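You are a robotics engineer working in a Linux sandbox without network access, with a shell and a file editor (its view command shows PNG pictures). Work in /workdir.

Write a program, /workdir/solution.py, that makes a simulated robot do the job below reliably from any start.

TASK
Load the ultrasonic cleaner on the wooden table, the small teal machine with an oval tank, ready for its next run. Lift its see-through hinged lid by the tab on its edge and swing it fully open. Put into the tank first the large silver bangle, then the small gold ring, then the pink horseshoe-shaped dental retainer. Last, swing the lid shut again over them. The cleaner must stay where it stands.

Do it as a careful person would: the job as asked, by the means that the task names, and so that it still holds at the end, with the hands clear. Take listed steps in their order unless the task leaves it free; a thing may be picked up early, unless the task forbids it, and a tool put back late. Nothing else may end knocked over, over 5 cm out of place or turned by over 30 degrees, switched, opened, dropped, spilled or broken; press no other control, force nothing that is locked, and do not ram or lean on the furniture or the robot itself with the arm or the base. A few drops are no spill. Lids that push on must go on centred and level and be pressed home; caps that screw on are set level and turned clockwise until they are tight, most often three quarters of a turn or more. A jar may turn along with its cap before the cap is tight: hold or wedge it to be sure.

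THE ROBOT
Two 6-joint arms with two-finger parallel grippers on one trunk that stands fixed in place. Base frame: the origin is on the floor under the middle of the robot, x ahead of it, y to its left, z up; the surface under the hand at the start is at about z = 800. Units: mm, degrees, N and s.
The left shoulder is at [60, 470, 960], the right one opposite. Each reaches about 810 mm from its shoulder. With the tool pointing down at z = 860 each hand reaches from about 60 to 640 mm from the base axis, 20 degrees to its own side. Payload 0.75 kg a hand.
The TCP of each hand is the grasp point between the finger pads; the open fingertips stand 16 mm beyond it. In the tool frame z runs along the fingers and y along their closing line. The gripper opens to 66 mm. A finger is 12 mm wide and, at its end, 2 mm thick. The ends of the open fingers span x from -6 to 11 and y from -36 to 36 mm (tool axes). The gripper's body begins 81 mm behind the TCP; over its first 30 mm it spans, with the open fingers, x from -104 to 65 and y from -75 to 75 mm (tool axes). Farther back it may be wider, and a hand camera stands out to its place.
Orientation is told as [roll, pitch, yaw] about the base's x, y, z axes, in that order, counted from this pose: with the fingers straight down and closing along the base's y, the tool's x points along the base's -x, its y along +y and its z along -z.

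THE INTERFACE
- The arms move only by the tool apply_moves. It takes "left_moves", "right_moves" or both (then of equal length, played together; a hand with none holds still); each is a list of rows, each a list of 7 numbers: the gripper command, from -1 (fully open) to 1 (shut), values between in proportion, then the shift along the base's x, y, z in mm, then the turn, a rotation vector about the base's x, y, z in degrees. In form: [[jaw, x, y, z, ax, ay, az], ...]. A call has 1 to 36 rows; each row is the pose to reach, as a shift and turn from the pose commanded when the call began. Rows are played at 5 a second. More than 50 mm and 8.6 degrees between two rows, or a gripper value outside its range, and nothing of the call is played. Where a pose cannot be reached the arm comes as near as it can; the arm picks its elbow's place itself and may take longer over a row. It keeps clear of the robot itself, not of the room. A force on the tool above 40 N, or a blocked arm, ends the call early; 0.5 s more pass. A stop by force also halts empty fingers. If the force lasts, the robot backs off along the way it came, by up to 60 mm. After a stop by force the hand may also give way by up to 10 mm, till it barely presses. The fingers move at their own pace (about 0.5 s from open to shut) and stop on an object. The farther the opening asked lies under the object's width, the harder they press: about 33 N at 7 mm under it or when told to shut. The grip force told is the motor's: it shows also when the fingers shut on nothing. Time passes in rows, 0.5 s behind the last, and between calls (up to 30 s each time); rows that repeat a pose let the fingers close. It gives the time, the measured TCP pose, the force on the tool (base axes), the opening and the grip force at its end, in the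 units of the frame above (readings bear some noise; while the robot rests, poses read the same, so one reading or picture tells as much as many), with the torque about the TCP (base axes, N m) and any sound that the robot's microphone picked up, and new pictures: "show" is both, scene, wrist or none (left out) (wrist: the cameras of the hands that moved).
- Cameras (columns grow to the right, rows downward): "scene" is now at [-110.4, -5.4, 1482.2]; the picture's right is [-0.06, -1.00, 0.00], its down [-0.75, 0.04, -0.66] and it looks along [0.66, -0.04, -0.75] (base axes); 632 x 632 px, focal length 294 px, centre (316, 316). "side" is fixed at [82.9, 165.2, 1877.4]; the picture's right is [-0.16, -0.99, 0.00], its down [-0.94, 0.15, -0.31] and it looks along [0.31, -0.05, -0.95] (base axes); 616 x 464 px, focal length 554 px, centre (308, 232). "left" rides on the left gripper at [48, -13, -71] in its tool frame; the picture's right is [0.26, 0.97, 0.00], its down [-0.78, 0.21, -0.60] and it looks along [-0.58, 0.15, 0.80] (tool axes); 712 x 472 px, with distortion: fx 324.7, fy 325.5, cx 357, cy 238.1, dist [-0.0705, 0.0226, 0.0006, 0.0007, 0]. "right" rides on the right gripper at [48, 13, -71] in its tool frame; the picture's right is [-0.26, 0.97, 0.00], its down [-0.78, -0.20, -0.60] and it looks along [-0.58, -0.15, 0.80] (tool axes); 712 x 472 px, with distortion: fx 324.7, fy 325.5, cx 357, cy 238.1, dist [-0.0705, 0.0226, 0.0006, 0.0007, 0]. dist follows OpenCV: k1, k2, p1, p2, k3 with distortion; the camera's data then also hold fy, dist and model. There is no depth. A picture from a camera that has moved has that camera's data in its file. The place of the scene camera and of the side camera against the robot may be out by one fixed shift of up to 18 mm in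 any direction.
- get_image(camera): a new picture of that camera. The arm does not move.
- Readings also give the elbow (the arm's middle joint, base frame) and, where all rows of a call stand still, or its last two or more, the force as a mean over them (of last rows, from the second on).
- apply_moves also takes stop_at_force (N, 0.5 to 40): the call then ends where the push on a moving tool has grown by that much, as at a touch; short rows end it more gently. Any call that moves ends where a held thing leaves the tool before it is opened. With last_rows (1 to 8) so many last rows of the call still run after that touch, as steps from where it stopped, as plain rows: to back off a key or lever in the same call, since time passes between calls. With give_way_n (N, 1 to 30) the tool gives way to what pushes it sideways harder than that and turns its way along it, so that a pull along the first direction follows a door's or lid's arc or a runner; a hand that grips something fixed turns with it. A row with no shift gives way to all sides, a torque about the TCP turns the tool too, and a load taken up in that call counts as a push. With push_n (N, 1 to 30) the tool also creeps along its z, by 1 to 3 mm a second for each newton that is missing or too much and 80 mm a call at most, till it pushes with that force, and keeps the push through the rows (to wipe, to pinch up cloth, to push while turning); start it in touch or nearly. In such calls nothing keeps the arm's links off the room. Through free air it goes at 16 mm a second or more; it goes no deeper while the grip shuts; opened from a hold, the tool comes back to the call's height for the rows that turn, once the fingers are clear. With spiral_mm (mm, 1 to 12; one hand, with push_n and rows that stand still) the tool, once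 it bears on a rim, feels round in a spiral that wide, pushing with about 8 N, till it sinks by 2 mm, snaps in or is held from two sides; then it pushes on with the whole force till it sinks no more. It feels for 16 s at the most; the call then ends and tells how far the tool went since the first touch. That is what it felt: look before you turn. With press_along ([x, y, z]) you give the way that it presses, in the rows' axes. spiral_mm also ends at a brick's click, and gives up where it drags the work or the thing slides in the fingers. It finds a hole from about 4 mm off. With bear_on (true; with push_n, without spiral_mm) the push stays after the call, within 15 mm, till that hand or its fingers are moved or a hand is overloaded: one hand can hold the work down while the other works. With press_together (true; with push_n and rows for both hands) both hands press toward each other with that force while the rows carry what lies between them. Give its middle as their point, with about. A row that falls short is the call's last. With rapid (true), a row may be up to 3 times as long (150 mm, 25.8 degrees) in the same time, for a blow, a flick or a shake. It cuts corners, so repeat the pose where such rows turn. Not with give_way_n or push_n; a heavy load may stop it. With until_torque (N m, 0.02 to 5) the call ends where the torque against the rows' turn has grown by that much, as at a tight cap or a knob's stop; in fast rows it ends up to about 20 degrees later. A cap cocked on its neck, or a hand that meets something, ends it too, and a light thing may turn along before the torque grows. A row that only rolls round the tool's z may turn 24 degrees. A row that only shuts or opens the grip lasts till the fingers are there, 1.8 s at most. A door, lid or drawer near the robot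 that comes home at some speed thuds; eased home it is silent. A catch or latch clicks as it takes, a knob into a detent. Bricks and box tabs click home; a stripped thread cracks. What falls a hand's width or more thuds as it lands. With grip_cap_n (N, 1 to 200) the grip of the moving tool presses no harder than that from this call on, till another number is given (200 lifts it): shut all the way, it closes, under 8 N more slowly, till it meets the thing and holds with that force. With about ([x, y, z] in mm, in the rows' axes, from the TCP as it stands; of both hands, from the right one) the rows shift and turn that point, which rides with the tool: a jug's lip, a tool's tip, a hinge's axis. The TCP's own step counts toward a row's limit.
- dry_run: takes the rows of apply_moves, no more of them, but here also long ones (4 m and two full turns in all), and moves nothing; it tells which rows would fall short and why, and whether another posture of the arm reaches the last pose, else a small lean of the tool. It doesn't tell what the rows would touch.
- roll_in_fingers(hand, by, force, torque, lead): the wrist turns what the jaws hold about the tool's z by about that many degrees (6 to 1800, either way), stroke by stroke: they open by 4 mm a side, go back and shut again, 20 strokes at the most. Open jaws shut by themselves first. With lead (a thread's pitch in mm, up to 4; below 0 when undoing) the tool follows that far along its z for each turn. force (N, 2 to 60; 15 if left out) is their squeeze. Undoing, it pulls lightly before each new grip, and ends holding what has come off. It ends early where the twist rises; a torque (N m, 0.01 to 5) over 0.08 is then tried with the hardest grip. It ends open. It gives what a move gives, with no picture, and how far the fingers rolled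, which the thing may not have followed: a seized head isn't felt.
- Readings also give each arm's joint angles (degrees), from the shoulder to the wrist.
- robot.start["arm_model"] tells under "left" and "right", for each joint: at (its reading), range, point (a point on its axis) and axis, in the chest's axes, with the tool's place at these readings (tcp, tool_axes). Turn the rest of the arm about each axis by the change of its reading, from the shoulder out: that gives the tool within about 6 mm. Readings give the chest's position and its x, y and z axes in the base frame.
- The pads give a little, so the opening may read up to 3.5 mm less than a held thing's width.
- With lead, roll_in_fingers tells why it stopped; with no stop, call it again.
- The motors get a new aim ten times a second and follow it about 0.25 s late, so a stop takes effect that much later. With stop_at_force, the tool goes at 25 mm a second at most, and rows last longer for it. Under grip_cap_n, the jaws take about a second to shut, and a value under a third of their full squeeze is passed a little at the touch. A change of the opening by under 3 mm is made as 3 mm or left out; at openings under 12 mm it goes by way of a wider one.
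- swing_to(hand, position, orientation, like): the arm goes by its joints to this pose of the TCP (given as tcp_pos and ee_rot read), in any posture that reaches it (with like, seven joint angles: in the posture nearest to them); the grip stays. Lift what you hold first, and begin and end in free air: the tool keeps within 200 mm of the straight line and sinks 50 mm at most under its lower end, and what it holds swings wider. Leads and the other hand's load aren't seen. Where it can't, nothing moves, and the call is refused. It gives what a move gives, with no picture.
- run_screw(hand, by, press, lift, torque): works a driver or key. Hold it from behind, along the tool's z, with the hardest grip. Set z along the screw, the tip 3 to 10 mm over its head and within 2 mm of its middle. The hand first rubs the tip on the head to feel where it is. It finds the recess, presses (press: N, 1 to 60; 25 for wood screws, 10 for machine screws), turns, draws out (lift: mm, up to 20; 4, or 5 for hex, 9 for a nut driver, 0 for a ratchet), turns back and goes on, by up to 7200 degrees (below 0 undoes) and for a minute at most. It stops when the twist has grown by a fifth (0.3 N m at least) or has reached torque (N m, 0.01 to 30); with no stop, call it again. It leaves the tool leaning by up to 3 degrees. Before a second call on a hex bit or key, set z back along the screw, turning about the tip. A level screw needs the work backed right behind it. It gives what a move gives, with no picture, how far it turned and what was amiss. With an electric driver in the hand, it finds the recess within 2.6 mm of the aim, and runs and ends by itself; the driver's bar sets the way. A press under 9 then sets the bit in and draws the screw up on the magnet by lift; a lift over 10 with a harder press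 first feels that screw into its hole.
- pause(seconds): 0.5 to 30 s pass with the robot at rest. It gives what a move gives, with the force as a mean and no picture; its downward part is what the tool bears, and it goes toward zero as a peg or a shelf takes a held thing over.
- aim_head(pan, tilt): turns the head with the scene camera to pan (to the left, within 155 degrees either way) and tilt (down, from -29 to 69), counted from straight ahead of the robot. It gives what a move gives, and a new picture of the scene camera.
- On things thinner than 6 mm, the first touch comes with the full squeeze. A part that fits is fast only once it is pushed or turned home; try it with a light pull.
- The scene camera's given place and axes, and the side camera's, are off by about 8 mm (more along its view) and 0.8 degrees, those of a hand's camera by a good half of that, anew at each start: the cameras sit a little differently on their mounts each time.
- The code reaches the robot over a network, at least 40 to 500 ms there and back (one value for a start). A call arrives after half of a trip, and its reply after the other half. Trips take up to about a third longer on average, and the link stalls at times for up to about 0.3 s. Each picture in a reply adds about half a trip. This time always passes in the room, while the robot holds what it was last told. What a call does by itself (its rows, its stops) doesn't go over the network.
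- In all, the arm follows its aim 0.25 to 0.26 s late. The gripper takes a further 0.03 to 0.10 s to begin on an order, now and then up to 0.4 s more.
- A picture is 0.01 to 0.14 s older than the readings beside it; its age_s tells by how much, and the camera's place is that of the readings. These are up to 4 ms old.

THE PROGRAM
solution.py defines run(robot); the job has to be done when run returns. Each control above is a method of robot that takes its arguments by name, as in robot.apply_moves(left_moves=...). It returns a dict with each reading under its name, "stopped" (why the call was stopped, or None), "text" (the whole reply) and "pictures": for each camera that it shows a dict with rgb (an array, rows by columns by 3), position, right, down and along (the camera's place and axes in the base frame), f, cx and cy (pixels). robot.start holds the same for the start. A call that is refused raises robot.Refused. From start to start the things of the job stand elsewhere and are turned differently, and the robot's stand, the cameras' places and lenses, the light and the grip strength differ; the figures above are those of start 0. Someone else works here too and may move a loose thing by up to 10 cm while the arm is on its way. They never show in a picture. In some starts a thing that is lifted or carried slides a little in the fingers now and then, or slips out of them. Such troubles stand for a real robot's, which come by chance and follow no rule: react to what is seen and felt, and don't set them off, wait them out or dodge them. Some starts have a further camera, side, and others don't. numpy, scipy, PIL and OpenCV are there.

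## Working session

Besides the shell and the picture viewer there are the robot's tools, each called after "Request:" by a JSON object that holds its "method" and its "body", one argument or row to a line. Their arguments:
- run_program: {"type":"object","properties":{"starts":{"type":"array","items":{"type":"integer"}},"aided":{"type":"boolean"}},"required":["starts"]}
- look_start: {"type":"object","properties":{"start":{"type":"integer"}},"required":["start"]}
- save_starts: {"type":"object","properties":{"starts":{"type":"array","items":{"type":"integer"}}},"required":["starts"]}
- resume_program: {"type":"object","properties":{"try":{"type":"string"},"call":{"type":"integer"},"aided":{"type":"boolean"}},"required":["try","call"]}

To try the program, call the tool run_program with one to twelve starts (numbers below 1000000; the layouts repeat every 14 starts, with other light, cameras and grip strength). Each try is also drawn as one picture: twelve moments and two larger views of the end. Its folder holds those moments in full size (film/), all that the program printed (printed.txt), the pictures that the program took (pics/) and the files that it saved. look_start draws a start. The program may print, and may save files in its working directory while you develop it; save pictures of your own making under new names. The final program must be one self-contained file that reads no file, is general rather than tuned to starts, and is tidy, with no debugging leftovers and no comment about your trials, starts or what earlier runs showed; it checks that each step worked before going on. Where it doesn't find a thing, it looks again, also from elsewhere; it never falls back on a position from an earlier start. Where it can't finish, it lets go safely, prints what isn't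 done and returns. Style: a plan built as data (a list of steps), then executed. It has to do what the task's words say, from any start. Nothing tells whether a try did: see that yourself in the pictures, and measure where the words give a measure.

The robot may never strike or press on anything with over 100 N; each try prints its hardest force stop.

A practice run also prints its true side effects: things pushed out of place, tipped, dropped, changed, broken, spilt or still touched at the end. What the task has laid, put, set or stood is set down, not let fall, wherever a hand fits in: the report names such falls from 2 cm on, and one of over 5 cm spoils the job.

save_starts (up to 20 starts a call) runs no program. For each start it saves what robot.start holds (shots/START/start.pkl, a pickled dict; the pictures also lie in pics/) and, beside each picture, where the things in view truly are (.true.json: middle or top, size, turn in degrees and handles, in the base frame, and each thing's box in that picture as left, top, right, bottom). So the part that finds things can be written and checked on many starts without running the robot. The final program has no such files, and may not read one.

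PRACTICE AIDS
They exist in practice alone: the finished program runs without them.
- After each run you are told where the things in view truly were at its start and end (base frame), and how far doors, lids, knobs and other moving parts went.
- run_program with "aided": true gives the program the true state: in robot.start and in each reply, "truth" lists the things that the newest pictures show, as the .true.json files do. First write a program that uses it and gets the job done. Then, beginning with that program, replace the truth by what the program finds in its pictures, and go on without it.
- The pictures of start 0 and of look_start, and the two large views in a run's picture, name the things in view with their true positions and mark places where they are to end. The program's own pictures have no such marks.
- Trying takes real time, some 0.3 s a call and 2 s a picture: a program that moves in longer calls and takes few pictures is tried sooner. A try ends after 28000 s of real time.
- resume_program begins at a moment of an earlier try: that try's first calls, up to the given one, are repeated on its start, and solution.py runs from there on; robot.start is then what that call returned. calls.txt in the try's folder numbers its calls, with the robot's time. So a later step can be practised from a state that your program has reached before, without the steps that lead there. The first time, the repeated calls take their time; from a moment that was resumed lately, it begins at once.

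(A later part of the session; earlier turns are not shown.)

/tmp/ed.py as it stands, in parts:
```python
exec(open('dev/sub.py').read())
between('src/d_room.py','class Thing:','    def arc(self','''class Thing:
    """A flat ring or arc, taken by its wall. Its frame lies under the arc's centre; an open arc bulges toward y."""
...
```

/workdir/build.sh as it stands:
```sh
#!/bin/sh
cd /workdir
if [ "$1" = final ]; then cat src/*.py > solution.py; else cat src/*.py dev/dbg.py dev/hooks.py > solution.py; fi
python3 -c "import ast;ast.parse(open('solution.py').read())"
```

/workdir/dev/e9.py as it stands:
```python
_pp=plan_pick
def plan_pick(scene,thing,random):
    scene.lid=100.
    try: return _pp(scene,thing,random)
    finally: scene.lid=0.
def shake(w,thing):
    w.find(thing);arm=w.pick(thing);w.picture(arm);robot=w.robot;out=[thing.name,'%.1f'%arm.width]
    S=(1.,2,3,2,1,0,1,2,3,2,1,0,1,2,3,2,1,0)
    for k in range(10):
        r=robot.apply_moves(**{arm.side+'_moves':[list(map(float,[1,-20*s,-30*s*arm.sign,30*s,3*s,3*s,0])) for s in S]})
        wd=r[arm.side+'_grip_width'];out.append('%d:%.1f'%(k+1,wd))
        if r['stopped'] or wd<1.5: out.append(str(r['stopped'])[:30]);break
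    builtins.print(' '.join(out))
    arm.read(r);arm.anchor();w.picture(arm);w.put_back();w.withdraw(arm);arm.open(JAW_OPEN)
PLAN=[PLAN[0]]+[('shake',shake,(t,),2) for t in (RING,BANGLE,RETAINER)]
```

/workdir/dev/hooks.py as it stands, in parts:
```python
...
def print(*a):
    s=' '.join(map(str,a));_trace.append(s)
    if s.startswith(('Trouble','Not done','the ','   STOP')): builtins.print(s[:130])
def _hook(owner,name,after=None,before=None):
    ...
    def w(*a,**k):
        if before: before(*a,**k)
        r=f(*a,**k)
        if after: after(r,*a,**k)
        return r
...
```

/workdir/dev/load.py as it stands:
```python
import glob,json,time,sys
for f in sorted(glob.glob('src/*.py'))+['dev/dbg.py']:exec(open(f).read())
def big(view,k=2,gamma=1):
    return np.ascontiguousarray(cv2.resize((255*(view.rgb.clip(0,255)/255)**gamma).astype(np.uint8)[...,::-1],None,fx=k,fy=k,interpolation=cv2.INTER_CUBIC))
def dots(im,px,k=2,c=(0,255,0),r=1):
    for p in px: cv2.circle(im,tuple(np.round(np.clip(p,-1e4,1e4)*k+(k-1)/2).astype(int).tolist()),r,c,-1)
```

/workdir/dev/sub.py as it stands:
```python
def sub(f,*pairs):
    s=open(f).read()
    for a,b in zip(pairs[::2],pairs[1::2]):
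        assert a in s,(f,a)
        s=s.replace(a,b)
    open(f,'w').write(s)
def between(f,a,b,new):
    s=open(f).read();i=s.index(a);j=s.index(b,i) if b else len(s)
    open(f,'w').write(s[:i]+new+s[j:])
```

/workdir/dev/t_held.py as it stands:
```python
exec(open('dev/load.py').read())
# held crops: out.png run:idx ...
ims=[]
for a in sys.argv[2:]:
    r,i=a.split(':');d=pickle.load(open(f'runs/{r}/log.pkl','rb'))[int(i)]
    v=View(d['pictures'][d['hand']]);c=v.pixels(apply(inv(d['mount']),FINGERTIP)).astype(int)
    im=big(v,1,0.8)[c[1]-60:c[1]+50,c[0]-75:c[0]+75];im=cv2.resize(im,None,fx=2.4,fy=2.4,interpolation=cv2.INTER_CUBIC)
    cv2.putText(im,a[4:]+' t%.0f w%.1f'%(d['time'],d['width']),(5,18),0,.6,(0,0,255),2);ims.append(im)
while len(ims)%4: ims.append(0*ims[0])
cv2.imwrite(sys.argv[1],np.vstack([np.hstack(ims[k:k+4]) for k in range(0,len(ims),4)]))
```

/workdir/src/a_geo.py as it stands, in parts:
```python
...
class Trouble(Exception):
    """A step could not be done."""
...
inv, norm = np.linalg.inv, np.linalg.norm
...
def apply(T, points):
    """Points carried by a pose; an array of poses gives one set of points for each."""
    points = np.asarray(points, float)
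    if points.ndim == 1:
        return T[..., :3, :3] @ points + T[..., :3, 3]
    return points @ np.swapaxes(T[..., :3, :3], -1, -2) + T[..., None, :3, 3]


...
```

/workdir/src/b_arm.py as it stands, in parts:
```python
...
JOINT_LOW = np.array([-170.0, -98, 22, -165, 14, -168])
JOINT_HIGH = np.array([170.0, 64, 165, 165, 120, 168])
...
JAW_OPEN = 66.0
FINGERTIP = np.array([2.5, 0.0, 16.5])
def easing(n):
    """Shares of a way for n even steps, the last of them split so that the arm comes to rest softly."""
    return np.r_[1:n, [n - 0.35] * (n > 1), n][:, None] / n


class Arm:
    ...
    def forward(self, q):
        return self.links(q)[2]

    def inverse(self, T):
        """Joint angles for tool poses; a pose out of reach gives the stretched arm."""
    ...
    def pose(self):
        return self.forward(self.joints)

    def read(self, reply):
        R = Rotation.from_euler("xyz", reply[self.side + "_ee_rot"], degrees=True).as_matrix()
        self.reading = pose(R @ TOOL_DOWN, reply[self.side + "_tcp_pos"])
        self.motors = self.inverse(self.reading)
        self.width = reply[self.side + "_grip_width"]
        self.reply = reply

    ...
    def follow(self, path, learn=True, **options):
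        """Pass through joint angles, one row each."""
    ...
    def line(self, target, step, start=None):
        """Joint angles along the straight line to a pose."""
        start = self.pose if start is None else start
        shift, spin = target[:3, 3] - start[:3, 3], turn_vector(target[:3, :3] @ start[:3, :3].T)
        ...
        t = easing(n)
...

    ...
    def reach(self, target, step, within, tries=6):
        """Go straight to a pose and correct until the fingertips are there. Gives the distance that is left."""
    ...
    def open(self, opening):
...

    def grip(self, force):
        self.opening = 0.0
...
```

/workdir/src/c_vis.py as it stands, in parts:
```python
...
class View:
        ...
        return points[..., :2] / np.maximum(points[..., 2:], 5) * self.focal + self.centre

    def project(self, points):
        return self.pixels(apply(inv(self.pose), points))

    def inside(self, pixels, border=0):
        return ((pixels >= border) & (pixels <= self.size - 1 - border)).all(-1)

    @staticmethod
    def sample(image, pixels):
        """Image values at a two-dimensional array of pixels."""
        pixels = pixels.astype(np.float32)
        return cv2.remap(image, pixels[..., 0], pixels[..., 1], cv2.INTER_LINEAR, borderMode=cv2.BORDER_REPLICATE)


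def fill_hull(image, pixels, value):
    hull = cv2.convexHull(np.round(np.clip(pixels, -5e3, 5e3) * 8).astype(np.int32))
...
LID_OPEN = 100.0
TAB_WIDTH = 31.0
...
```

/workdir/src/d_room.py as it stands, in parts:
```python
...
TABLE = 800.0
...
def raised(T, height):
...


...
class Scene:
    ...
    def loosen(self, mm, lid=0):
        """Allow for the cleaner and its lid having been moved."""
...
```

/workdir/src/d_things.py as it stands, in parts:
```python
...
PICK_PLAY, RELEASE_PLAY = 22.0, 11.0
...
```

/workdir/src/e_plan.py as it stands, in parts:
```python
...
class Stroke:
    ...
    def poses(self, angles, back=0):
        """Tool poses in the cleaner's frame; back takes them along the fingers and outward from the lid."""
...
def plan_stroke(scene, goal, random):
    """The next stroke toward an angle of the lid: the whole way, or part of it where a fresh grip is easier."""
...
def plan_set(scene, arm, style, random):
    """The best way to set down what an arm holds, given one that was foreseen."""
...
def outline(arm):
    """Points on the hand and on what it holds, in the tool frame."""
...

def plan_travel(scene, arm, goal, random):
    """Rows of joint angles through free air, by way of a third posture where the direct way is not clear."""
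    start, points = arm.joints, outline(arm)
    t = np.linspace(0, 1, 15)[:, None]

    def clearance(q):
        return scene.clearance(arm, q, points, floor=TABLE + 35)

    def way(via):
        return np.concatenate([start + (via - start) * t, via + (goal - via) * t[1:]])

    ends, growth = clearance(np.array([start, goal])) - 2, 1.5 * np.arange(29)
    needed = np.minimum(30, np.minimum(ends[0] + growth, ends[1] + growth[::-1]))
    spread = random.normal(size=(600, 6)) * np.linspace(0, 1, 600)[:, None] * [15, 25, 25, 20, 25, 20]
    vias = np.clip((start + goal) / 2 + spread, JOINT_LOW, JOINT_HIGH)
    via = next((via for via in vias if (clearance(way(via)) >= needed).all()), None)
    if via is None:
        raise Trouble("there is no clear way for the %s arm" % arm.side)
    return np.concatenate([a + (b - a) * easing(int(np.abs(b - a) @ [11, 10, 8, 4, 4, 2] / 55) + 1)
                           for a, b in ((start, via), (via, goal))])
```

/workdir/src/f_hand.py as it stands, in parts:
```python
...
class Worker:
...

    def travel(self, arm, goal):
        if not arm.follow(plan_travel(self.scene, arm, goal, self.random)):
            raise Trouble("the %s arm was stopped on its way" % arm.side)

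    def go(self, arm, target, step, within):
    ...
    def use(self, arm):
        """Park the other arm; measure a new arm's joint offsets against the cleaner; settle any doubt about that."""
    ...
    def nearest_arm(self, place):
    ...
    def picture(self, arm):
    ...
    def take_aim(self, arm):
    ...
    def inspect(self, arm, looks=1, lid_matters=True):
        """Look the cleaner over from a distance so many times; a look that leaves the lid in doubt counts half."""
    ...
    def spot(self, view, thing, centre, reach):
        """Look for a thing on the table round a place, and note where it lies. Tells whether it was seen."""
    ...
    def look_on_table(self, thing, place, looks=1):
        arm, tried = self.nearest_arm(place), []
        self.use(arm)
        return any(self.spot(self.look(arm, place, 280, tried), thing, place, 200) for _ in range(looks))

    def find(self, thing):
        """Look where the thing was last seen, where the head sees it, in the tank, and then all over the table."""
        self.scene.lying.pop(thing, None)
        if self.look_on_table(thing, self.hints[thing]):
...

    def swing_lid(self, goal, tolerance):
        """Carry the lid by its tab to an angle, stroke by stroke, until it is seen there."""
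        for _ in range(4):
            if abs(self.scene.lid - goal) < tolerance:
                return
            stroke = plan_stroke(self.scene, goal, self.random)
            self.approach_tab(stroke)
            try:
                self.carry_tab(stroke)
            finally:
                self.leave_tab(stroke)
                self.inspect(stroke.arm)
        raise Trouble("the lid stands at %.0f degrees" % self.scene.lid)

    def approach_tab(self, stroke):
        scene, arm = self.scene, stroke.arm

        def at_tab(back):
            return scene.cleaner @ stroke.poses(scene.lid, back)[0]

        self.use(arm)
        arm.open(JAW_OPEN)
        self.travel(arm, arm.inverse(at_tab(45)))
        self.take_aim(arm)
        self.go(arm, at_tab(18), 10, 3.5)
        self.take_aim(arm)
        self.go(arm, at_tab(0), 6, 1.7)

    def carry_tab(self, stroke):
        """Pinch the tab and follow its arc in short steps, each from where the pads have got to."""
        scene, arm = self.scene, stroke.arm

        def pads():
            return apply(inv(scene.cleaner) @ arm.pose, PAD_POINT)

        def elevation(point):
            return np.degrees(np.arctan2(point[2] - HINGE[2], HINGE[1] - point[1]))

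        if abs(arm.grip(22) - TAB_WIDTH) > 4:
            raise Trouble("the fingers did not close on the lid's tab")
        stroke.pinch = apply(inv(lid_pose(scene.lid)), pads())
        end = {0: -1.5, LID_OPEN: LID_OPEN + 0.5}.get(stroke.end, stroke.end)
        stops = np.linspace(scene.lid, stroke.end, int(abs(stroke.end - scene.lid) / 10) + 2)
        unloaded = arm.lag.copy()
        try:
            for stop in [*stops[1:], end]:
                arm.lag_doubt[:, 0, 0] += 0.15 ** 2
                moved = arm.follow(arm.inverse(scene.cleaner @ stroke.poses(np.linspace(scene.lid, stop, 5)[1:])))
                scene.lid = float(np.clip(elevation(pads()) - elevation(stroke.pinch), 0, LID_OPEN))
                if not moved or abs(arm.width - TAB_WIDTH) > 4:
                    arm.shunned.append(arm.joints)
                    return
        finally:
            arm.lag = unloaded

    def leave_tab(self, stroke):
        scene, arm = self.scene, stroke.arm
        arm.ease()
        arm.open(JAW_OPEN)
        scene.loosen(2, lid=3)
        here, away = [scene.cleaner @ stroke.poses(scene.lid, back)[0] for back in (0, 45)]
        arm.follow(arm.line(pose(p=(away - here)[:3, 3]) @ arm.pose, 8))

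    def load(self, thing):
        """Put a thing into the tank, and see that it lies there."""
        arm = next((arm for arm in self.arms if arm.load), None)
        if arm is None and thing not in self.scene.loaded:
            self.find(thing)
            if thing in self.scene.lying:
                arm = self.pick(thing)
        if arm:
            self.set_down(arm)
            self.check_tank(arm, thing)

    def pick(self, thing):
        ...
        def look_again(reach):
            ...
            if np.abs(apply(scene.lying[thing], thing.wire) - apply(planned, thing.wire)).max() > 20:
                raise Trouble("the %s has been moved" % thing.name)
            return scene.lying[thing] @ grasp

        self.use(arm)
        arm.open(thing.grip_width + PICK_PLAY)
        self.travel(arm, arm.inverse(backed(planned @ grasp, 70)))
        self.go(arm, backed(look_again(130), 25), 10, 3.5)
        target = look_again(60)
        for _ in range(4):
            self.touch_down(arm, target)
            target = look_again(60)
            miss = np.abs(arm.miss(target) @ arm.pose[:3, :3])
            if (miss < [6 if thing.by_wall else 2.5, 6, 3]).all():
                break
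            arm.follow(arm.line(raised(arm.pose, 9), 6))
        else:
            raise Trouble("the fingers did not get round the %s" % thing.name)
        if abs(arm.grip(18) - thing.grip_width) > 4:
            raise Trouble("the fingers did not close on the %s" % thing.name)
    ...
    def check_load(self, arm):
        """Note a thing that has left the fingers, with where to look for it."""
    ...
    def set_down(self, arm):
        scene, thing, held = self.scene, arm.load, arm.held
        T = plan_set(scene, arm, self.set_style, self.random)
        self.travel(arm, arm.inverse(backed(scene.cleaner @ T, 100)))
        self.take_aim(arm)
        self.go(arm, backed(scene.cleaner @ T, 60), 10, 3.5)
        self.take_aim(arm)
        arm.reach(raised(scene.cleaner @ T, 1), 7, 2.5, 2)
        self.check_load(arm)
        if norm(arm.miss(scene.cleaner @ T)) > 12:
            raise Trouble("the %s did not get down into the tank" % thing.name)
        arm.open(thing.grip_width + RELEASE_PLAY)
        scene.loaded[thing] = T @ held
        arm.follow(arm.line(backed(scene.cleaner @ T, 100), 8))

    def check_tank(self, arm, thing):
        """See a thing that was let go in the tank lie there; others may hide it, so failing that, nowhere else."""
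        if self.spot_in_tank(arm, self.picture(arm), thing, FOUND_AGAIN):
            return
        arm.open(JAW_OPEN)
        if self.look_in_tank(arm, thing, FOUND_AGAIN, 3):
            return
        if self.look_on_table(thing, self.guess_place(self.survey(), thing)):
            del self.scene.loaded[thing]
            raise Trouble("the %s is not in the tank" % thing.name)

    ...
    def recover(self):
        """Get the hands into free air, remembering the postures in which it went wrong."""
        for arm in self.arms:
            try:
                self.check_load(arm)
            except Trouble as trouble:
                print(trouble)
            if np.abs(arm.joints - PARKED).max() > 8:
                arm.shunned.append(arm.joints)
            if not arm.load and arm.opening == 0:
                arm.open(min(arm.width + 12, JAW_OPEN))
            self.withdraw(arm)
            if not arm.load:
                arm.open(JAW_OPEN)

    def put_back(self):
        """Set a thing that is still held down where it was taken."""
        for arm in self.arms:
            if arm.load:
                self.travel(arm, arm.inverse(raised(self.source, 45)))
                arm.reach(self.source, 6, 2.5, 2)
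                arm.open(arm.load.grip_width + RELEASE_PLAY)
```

Request:
{"method": "run_program", "body": {
  "starts": [4,9,13],
  "aided": true
}}

```text
start 4: the program ran to its end; ended at 324 s after 114 calls; force stops 0; side effects: gold ring was dropped, not set down; gold ring was let fall 13 cm into its place; picture: runs/031_start4/film.png
truly, at the start (base frame, mm): ultrasonic cleaner lid middle [358.0, 85.0, 914.0], turned to -0.0 degrees (shut 0.0, open 100.0); silver bangle middle [333.0, -158.0, 803.0], turned -134.0 degrees; ultrasonic cleaner middle [369.0, 79.0, 855.0], turned 63.0 degrees; gold ring middle [548.0, -36.0, 802.0], turned -82.0 degrees; dental retainer middle [405.0, 299.0, 805.0], turned -29.0 degrees; ultrasonic cleaner plug middle [298.0, 222.0, 821.0], turned 0.0 degrees; ultrasonic cleaner cord middle [275.0, 145.0, 822.0]; ultrasonic start button middle [448.0, 90.0, 859.0], slid to -0.0 (shut 0.0, open 4.0)
truly, at the end (base frame, mm): ultrasonic cleaner lid middle [358.0, 85.0, 914.0], turned to -0.0 degrees (shut 0.0, open 100.0); silver bangle middle [334.0, -155.0, 803.0], turned -131.0 degrees; ultrasonic cleaner middle [369.0, 79.0, 855.0], turned 63.0 degrees; gold ring middle [466.0, -80.0, 802.0], turned -86.0 degrees; dental retainer middle [404.0, 300.0, 805.0], turned -15.0 degrees; ultrasonic cleaner plug middle [298.0, 222.0, 821.0], turned 0.0 degrees; ultrasonic start button middle [448.0, 90.0, 859.0], slid to -0.0 (shut 0.0, open 4.0); ultrasonic cleaner cord middle [275.0, 145.0, 822.0]
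truly, parts that move: ultrasonic cleaner lid turns from 0 (shut) to 100 (open) degrees: -0 at the start, -0 to -0 on the way, -0 at the end; ultrasonic start button slides from 0 (shut) to 4 (open) mm: -0 at the start, -0 to -0 on the way, -0 at the end
gold ring 21.5 1:21.5 2:0.0 stopped in row 12 (right hand)
   STOP stopped in row 12 (right hand): the held thing left the tool; the commanded pose is now the measured one time_s: 103.8 lef
silver bangle 6.7 1:6.7 2:6.4 3:6.4 4:6.1 5:6.1 6:6.1 7:6.1 8:6.1 9:6.1 10:6.1
dental retainer 10.1 1:9.9 2:9.6 3:9.6 4:9.6 5:9.6 6:9.6 7:9.6 8:9.6 9:9.6 10:9.6

start 9: the program ran to its end; ended at 365 s after 122 calls; force stops 0; side effects: none; picture: runs/031_start9/film.png
truly, at the start (base frame, mm): ultrasonic cleaner lid middle [391.0, 108.0, 915.0], turned to -0.0 degrees (shut 0.0, open 100.0); silver bangle middle [370.0, -189.0, 803.0], turned -120.0 degrees; ultrasonic cleaner middle [392.0, 96.0, 856.0], turned 1.0 degrees; gold ring middle [576.0, -116.0, 802.0], turned 82.0 degrees; dental retainer middle [398.0, 239.0, 805.0], turned -56.0 degrees; ultrasonic start button middle [438.0, 32.0, 859.0], slid to -0.0 (shut 0.0, open 4.0); ultrasonic cleaner plug middle [471.0, 240.0, 821.0], turned 0.0 degrees; ultrasonic cleaner cord middle [473.0, 157.0, 812.0]
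truly, at the end (base frame, mm): ultrasonic cleaner lid middle [391.0, 108.0, 915.0], turned to -0.0 degrees (shut 0.0, open 100.0); silver bangle middle [368.0, -189.0, 803.0], turned -120.0 degrees; ultrasonic cleaner middle [392.0, 96.0, 856.0], turned 1.0 degrees; gold ring middle [577.0, -115.0, 802.0], turned 84.0 degrees; dental retainer middle [400.0, 239.0, 805.0], turned -51.0 degrees; ultrasonic cleaner plug middle [474.0, 241.0, 821.0], turned -2.0 degrees; ultrasonic cleaner cord middle [473.0, 157.0, 812.0]; ultrasonic start button middle [438.0, 32.0, 860.0], slid to -0.0 (shut 0.0, open 4.0)
truly, parts that move: ultrasonic cleaner lid turns from 0 (shut) to 100 (open) degrees: -0 at the start, -0 to -0 on the way, -0 at the end; ultrasonic start button slides from 0 (shut) to 4 (open) mm: -0 at the start, -0 to -0 on the way, -0 at the end
gold ring 22.0 1:22.0 2:22.0 3:22.0 4:22.0 5:22.0 6:22.0 7:22.0 8:22.0 9:22.0 10:22.0
silver bangle 7.2 1:7.2 2:7.2 3:7.2 4:7.2 5:7.2 6:7.2 7:7.2 8:7.2 9:7.2 10:7.2
dental retainer 10.3 1:10.3 2:10.3 3:10.3 4:10.3 5:10.3 6:10.3 7:10.3 8:10.3 9:10.3 10:10.3

start 13: the program ran to its end; ended at 372 s after 118 calls; force stops 0; side effects: none; picture: runs/031_start13/film.png
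truly, at the start (base frame, mm): ultrasonic cleaner lid middle [396.0, 44.0, 915.0], turned to -0.0 degrees (shut 0.0, open 100.0); silver bangle middle [365.0, -262.0, 803.0], turned -19.0 degrees; ultrasonic cleaner middle [397.0, 32.0, 856.0], turned 3.0 degrees; gold ring middle [477.0, -269.0, 802.0], turned 52.0 degrees; dental retainer middle [620.0, 234.0, 805.0], turned 30.0 degrees; ultrasonic start button middle [446.0, -30.0, 859.0], slid to -0.0 (shut 0.0, open 4.0); ultrasonic cleaner plug middle [473.0, 178.0, 821.0], turned 1.0 degrees; ultrasonic cleaner cord middle [475.0, 95.0, 812.0]
truly, at the end (base frame, mm): ultrasonic cleaner lid middle [396.0, 44.0, 915.0], turned to -0.0 degrees (shut 0.0, open 100.0); silver bangle middle [367.0, -260.0, 803.0], turned -23.0 degrees; ultrasonic cleaner middle [397.0, 32.0, 856.0], turned 3.0 degrees; gold ring middle [476.0, -270.0, 802.0], turned 53.0 degrees; dental retainer middle [619.0, 236.0, 805.0], turned 39.0 degrees; ultrasonic cleaner plug middle [473.0, 178.0, 821.0], turned 1.0 degrees; ultrasonic cleaner cord middle [475.0, 95.0, 812.0]; ultrasonic start button middle [446.0, -30.0, 859.0], slid to -0.0 (shut 0.0, open 4.0)
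truly, parts that move: ultrasonic cleaner lid turns from 0 (shut) to 100 (open) degrees: -0 at the start, -0 to -0 on the way, -0 at the end; ultrasonic start button slides from 0 (shut) to 4 (open) mm: -0 at the start, -0 to -0 on the way, -0 at the end
gold ring 22.1 1:22.1 2:22.1 3:22.1 4:22.1 5:22.1 6:22.1 7:22.1 8:22.1 9:22.1 10:22.1
silver bangle 6.2 1:6.1 2:6.2 3:6.2 4:6.1 5:6.2 6:6.1 7:6.1 8:6.1 9:6.1 10:6.1
dental retainer 10.2 1:10.2 2:10.2 3:10.2 4:10.2 5:10.2 6:10.2 7:10.2 8:10.2 9:10.4 10:10.2
```

```bash
cd /workdir && sed -i "s#'src/d_room.py'#'src/d_things.py'#g" /tmp/ed.py && python3 /tmp/ed.py && ! grep -n -E 'thing.grip_width|by_wall|\.height' src/*.py && sed -i 's/for t in (RING,BANGLE,RETAINER)/for t in (RING,)/' dev/e9.py && ./build.sh && cat dev/e9.py >> solution.py && echo built
```

```text
built
```

Request:
{"method": "run_program", "body": {
  "starts": [4,7,18],
  "aided": true
}}

```text
start 4: the program ran to its end; ended at 151 s after 53 calls; force stops 0; side effects: none; picture: runs/032_start4/film.png
truly, at the start (base frame, mm): ultrasonic cleaner lid middle [358.0, 85.0, 914.0], turned to -0.0 degrees (shut 0.0, open 100.0); silver bangle middle [333.0, -158.0, 803.0], turned -134.0 degrees; ultrasonic cleaner middle [369.0, 79.0, 855.0], turned 63.0 degrees; gold ring middle [548.0, -36.0, 802.0], turned -82.0 degrees; dental retainer middle [405.0, 299.0, 805.0], turned -29.0 degrees; ultrasonic cleaner plug middle [298.0, 222.0, 821.0], turned 0.0 degrees; ultrasonic cleaner cord middle [275.0, 145.0, 822.0]; ultrasonic start button middle [448.0, 90.0, 859.0], slid to -0.0 (shut 0.0, open 4.0)
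truly, at the end (base frame, mm): ultrasonic cleaner lid middle [358.0, 85.0, 914.0], turned to -0.0 degrees (shut 0.0, open 100.0); silver bangle middle [333.0, -158.0, 803.0], turned -134.0 degrees; ultrasonic cleaner middle [369.0, 79.0, 855.0], turned 63.0 degrees; gold ring middle [550.0, -36.0, 802.0], turned -89.0 degrees; dental retainer middle [405.0, 299.0, 805.0], turned -29.0 degrees; ultrasonic start button middle [448.0, 90.0, 859.0], slid to -0.0 (shut 0.0, open 4.0); ultrasonic cleaner cord middle [275.0, 145.0, 822.0]; ultrasonic cleaner plug middle [298.0, 222.0, 821.0], turned 0.0 degrees
truly, parts that move: ultrasonic cleaner lid turns from 0 (shut) to 100 (open) degrees: -0 at the start, -0 to -0 on the way, -0 at the end; ultrasonic start button slides from 0 (shut) to 4 (open) mm: -0 at the start, -0 to -0 on the way, -0 at the end
gold ring 3.2 1:3.2 2:3.2 3:3.2 4:3.2 5:3.2 6:3.2 7:3.2 8:3.2 9:3.2 10:3.2

start 7: the program ran to its end; ended at 145 s after 55 calls; force stops 0; side effects: none; picture: runs/032_start7/film.png
truly, at the start (base frame, mm): ultrasonic cleaner lid middle [463.0, 47.0, 914.0], turned to -0.0 degrees (shut 0.0, open 100.0); silver bangle middle [462.0, -159.0, 803.0], turned 78.0 degrees; ultrasonic cleaner middle [455.0, 57.0, 855.0], turned -141.0 degrees; gold ring middle [616.0, -234.0, 802.0], turned -66.0 degrees; dental retainer middle [522.0, 263.0, 805.0], turned -81.0 degrees; ultrasonic start button middle [379.0, 79.0, 859.0], slid to -0.0 (shut 0.0, open 4.0)
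truly, at the end (base frame, mm): ultrasonic cleaner lid middle [463.0, 47.0, 914.0], turned to -0.0 degrees (shut 0.0, open 100.0); silver bangle middle [462.0, -159.0, 803.0], turned 78.0 degrees; ultrasonic cleaner middle [455.0, 57.0, 855.0], turned -141.0 degrees; gold ring middle [618.0, -237.0, 802.0], turned -60.0 degrees; dental retainer middle [522.0, 263.0, 805.0], turned -81.0 degrees; ultrasonic cleaner cord middle [578.0, -52.0, 808.0]; ultrasonic cleaner plug middle [703.0, 3.0, 820.0], turned -32.0 degrees; ultrasonic start button middle [379.0, 79.0, 859.0], slid to -0.0 (shut 0.0, open 4.0)
truly, parts that move: ultrasonic cleaner lid turns from 0 (shut) to 100 (open) degrees: -0 at the start, -0 to -0 on the way, -0 at the end; ultrasonic start button slides from 0 (shut) to 4 (open) mm: -0 at the start, -0 to -0 on the way, -0 at the end
gold ring 3.1 1:3.1 2:3.1 3:3.1 4:3.1 5:3.1 6:3.1 7:3.1 8:3.1 9:3.1 10:3.1

start 18: the program ran to its end; ended at 135 s after 56 calls; force stops 0; side effects: none; picture: runs/032_start18/film.png
truly, at the start (base frame, mm): ultrasonic cleaner lid middle [358.0, 85.0, 914.0], turned to -0.0 degrees (shut 0.0, open 100.0); silver bangle middle [333.0, -158.0, 803.0], turned -134.0 degrees; ultrasonic cleaner middle [369.0, 79.0, 855.0], turned 63.0 degrees; gold ring middle [548.0, -36.0, 802.0], turned -82.0 degrees; dental retainer middle [405.0, 299.0, 805.0], turned -29.0 degrees; ultrasonic cleaner plug middle [298.0, 222.0, 821.0], turned 0.0 degrees; ultrasonic cleaner cord middle [275.0, 145.0, 822.0]; ultrasonic start button middle [448.0, 90.0, 859.0], slid to -0.0 (shut 0.0, open 4.0)
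truly, at the end (base frame, mm): ultrasonic cleaner lid middle [358.0, 85.0, 914.0], turned to -0.0 degrees (shut 0.0, open 100.0); silver bangle middle [333.0, -158.0, 803.0], turned -134.0 degrees; ultrasonic cleaner middle [369.0, 79.0, 855.0], turned 63.0 degrees; gold ring middle [551.0, -37.0, 802.0], turned -85.0 degrees; dental retainer middle [405.0, 299.0, 805.0], turned -29.0 degrees; ultrasonic start button middle [448.0, 90.0, 859.0], slid to -0.0 (shut 0.0, open 4.0); ultrasonic cleaner cord middle [275.0, 145.0, 822.0]; ultrasonic cleaner plug middle [298.0, 222.0, 821.0], turned 0.0 degrees
truly, parts that move: ultrasonic cleaner lid turns from 0 (shut) to 100 (open) degrees: -0 at the start, -0 to -0 on the way, -0 at the end; ultrasonic start button slides from 0 (shut) to 4 (open) mm: -0 at the start, -0 to -0 on the way, -0 at the end
gold ring 3.2 1:3.2 2:3.2 3:3.2 4:3.2 5:3.2 6:3.2 7:3.2 8:3.2 9:3.2 10:3.2
```

```bash
cd /workdir && grep -h -E 'pick|touched|grip|find gold' runs/032_start*/trace.txt | cut -c1-150; args=""; for r in 032_start4 032_start7 032_start18; do n=$(python3 -c "import pickle;print(len(pickle.load(open('runs/$r/log.pkl','rb'))))"); for k in 4 3 2 1; do args="$args $r:$((n-k))"; done; done; OMP_NUM_THREADS=1 python3 dev/t_held.py v/a.png $args
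```

```text
  #2 find gold ring reach 340 score 0.70 at [544.6 -28.1 800. ] yaw 0 ('err', array([-3.4,  7.9]))
  #5 find gold ring reach 200 score 0.90 at [548.6 -41.  800. ] yaw 0 ('err', array([ 0.6, -5. ]))
t=54 pick gold ring right tilt 18 cost 44 + 19 dark 5
  #6 find gold ring reach 130 score 0.94 at [547.3 -40.  800. ] yaw 0 ('err', array([-0.7, -4. ]))
  #7 find gold ring reach 60 score 0.74 at [548.3 -40.  800. ] yaw 0 ('err', array([ 0.3, -4. ]))
  touched [-3.4  0.2 -1.1]
  #8 find gold ring reach 60 score 0.36 at [551.4 -41.7 800. ] yaw 0 ('err', array([ 1.4, -6.7]))
  grip 3.2
  #2 find gold ring reach 340 score 0.70 at [516.9 -29.6 800. ] yaw 0 ('err', array([-31.1,   6.4]))
  #5 find gold ring reach 200 score 0.75 at [547.4 -41.  800. ] yaw 0 ('err', array([-0.6, -5. ]))
t=60 pick gold ring right tilt 17 cost 46 + 19 dark 0
  #6 find gold ring reach 130 score 0.93 at [547.5 -40.  800. ] yaw 0 ('err', array([-0.5, -4. ]))
  #7 find gold ring reach 60 score 0.69 at [548.2 -38.3 800. ] yaw 0 ('err', array([ 0.2, -2.3]))
  touched [-3.2 -1.1 -1. ]
  #8 find gold ring reach 60 score 0.43 at [550.2 -39.3 800. ] yaw 0 ('err', array([ 0.2, -4.3]))
  grip 3.2
  #2 find gold ring reach 340 score 0.71 at [ 620.7 -233.4  800. ] yaw 0 ('err', array([4.7, 0.6]))
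  #5 find gold ring reach 200 score 0.47 at [ 610.8 -234.1  800. ] yaw 0 ('err', array([-5.2, -0.1]))
t=63 pick gold ring right tilt 3 cost 13 + 26 dark 71
  #6 find gold ring reach 130 score 0.93 at [ 611.5 -233.5  800. ] yaw 0 ('err', array([-4.5,  0.5]))
  #7 find gold ring reach 60 score 0.69 at [ 613.3 -232.6  800. ] yaw 0 ('err', array([-2.7,  1.4]))
  touched [-0.7 -1.1  0.2]
  #8 find gold ring reach 60 score 0.36 at [ 617.5 -232.6  800. ] yaw 0 ('err', array([-0.5,  1.4]))
  grip 3.1
```

View /workdir/v/a.png

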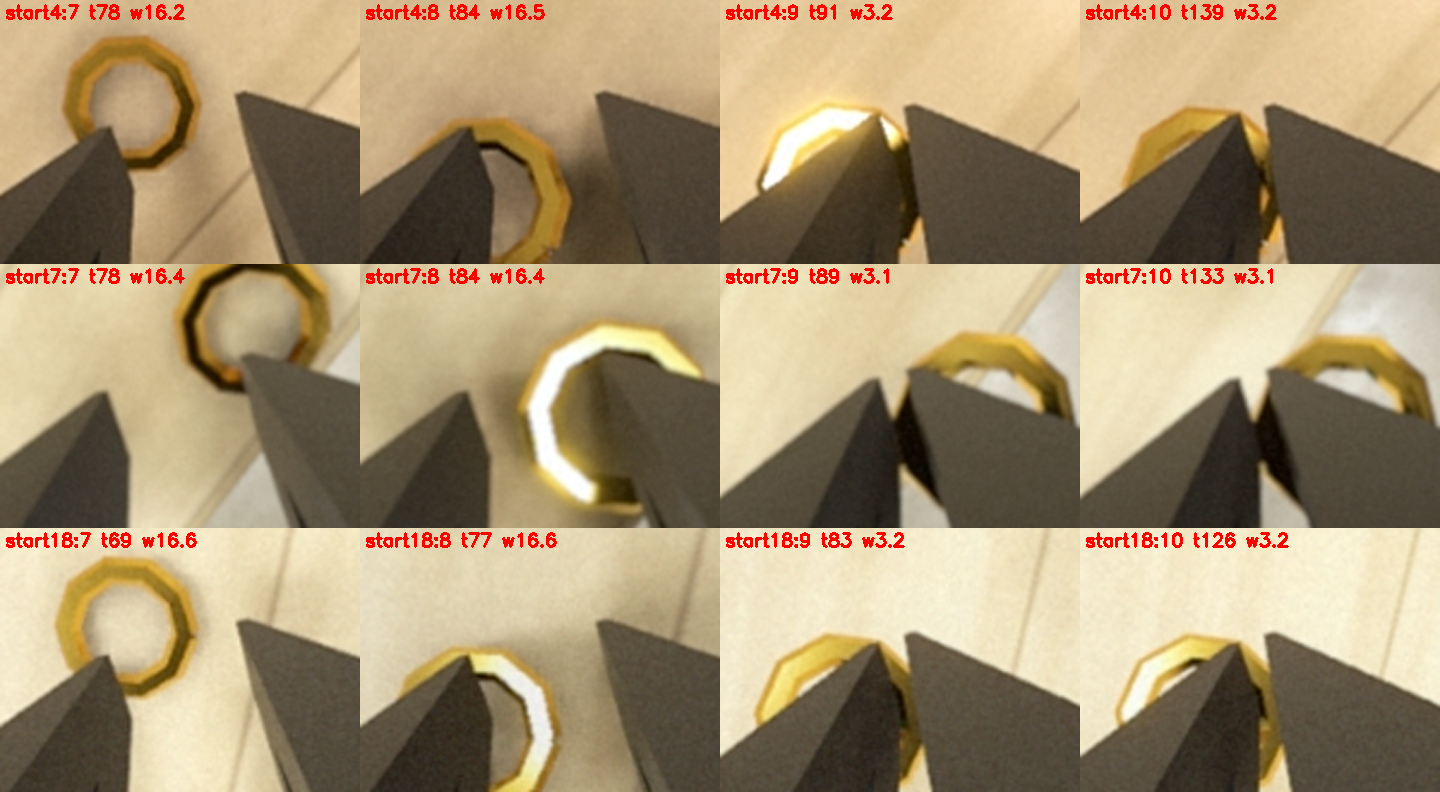

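```bash
cd /workdir && cat > /tmp/ed.py <<'EOF'
exec(open('dev/sub.py').read())
between('src/e_plan.py','def plan_travel','','''def plan_travel(scene, arm, goal, random):
    """Rows of joint angles along the shortest clear way, by a third posture; slower with a load."""
    start, points = arm.joints, outline(arm)
    t = np.linspace(0, 1, 15)[:, None]

    def clearance(q):
        return scene.clearance(arm, q, points, floor=TABLE + 35)

    ends, growth = clearance(np.array([start, goal])) - 2, 1.5 * np.arange(29)
    needed = np.minimum(30, np.minimum(ends[0] + growth, ends[1] + growth[::-1]))
    spread = random.normal(size=(600, 1, 6)) * np.linspace(0, 1, 600)[:, None, None] * [15, 25, 25, 20, 25, 20]
    vias = np.clip((start + goal) / 2 + spread, JOINT_LOW, JOINT_HIGH)
    ways = np.concatenate([start + (vias - start) * t, vias + (goal - vias) * t[1:]], 1)
    length = norm(spread[:, 0], axis=1)
    if arm.load:
        length += norm(np.diff(apply(arm.forward(ways), FINGERTIP), axis=1), axis=2).sum(1)
    via = next((vias[k, 0] for k in np.argsort(length) if (clearance(ways[k]) >= needed).all()), None)
    if via is None:
        raise Trouble("there is no clear way for the %s arm" % arm.side)
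    row = 28 if arm.load else 55
    return np.concatenate([a + (b - a) * easing(int(np.abs(b - a) @ [11, 10, 8, 4, 4, 2] / row) + 1)
                           for a, b in ((start, via), (via, goal))])
''')
between('src/f_hand.py','    def swing_lid','    def carry_tab','''    def swing_lid(self, goal, tolerance):
        """Carry the lid by its tab to an angle, stroke by stroke, until it is seen there."""
        if not self.scene.sure:
            self.use(self.nearest_arm(self.scene.cleaner[:3, 3]))
        for _ in range(4):
            if abs(self.scene.lid - goal) < tolerance:
                return
            stroke = plan_stroke(self.scene, goal, self.random)
            self.pinch_tab(stroke)
            try:
                self.carry_tab(stroke)
            finally:
                self.leave_tab(stroke)
            self.inspect(stroke.arm)
        raise Trouble("the lid stands at %.0f degrees" % self.scene.lid)

    def pinch_tab(self, stroke):
        scene, arm = self.scene, stroke.arm

        def at_tab(back):
            return scene.cleaner @ stroke.poses(scene.lid, back)[0]

        self.use(arm)
        arm.open(JAW_OPEN)
        self.travel(arm, arm.inverse(at_tab(45)))
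        self.take_aim(arm)
        self.go(arm, at_tab(18), 10, 3.5)
        self.take_aim(arm)
        for allowed in (3.2, 3.8, 5.5):
            self.go(arm, at_tab(0), 6, 1.7)
            if abs(arm.grip(22) - TAB_WIDTH) < 4 and norm(arm.miss(at_tab(0))[[0, 1, 2]]) < allowed:
                return
            arm.open(JAW_OPEN)
        raise Trouble("the fingers did not close on the lid's tab")

'''.replace('[[0, 1, 2]]',''))
sub('src/f_hand.py','''        if abs(arm.grip(22) - TAB_WIDTH) > 4:
            raise Trouble("the fingers did not close on the lid's tab")
        stroke.pinch''','''        stroke.pinch''',
'''        scene.loosen(2, lid=3)
''','''        scene.loosen(2, lid=3)
        scene.sure = False
''',
'''        """Put a thing into the tank, and see that it lies there."""
        arm = next((arm for arm in self.arms if arm.load), None)
        if arm is None and thing not in self.scene.loaded:
''','''        """Put a thing into the tank, and see that it lies there."""
        arm = next((arm for arm in self.arms if arm.load), None)
        if arm is None and thing not in self.scene.loaded:
            self.swing_lid(LID_OPEN, 12.0)
''',
'''            target = look_again(60)
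            miss = np.abs(arm.miss(target) @ arm.pose[:3, :3])
            if (miss < ([3, 4, 3] if thing.small else [6, 6, 3])).all():
''','''            if self.spot(self.picture(arm), thing, self.hints[thing], 60):
                target = scene.lying[thing] @ grasp
            miss = np.abs(arm.miss(target) @ arm.pose[:3, :3])
            if (miss < ([4, 5, 3] if thing.small else [6, 6, 3])).all():
''',
'if not 0.6 * thing.wall < arm.grip','if not 0.4 * thing.wall < arm.grip','arm.width < 0.6 * thing.wall','arm.width < 0.4 * thing.wall',
'''        T = plan_set(scene, arm, self.set_style, self.random)
''','''        self.use(arm)
        T = plan_set(scene, arm, self.set_style, self.random)
        if scene.lid < LID_OPEN - 20:
            self.put_back()
            raise Trouble("the lid is not open")
''',
'''        arm.reach(raised(scene.cleaner @ T, 1), 7, 2.5, 2)
        self.check_load(arm)
        if norm(arm.miss(scene.cleaner @ T)) > 12:
            raise Trouble("the %s did not get down into the tank" % thing.name)
        arm.open(thing.wall + RELEASE_PLAY)
''','''        self.lower(arm, scene.cleaner @ T)
''',
'''    def check_tank(self''','''    def lower(self, arm, target):
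        """Bring what the hand holds down to a pose, and let go of it there."""
        for aside, above in ((4, 3), (6, 4), (10, 8), (12, 12)):
            self.move(arm, arm.line(raised(target, 1), 7))
            self.check_load(arm)
            miss = arm.miss(target)
            if norm(miss[:2]) < aside and -miss[2] < above:
                return arm.open(arm.load.wall + RELEASE_PLAY)
        raise Trouble("the %s did not get down to its place" % arm.load.name)

    def check_tank(self''',
'''    def travel(self, arm, goal):
        if not arm.follow(plan_travel(self.scene, arm, goal, self.random)):
            raise Trouble("the %s arm was stopped on its way" % arm.side)
''','''    @staticmethod
    def move(arm, path):
        if not arm.follow(path):
            raise Trouble("the %s arm was stopped on its way" % arm.side)

    def travel(self, arm, goal):
        self.move(arm, plan_travel(self.scene, arm, goal, self.random))
''',
'''                arm.reach(self.source, 6, 2.5, 2)
                arm.open(arm.load.wall + RELEASE_PLAY)
''','''                self.lower(arm, self.source)
''',
'''        """Get the hands into free air, remembering the postures in which it went wrong."""
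''','''        """Get the hands into free air, remembering the postures in which it went wrong."""
        self.scene.sure = False
''')
sub('src/f_hand.py','''        T = plan_set(scene, arm, self.set_style, self.random)
        if scene.lid < LID_OPEN - 20:
            self.put_back()
            raise Trouble("the lid is not open")
''','''        if scene.lid < LID_OPEN - 20:
            self.put_back()
            raise Trouble("the lid is not open")
        T = plan_set(scene, arm, self.set_style, self.random)
''')
EOF
python3 /tmp/ed.py && cat >> dev/hooks.py <<'EOF'
_hook(Worker,'pinch_tab',lambda r,w,s:print('  pinched',s.arm.miss(w.scene.cleaner@s.poses(w.scene.lid)[0])))
_hook(Worker,'lower',lambda r,w,a,T:print('  lowered',a.miss(T)))
EOF
./build.sh && echo ok
```

```text
ok
```

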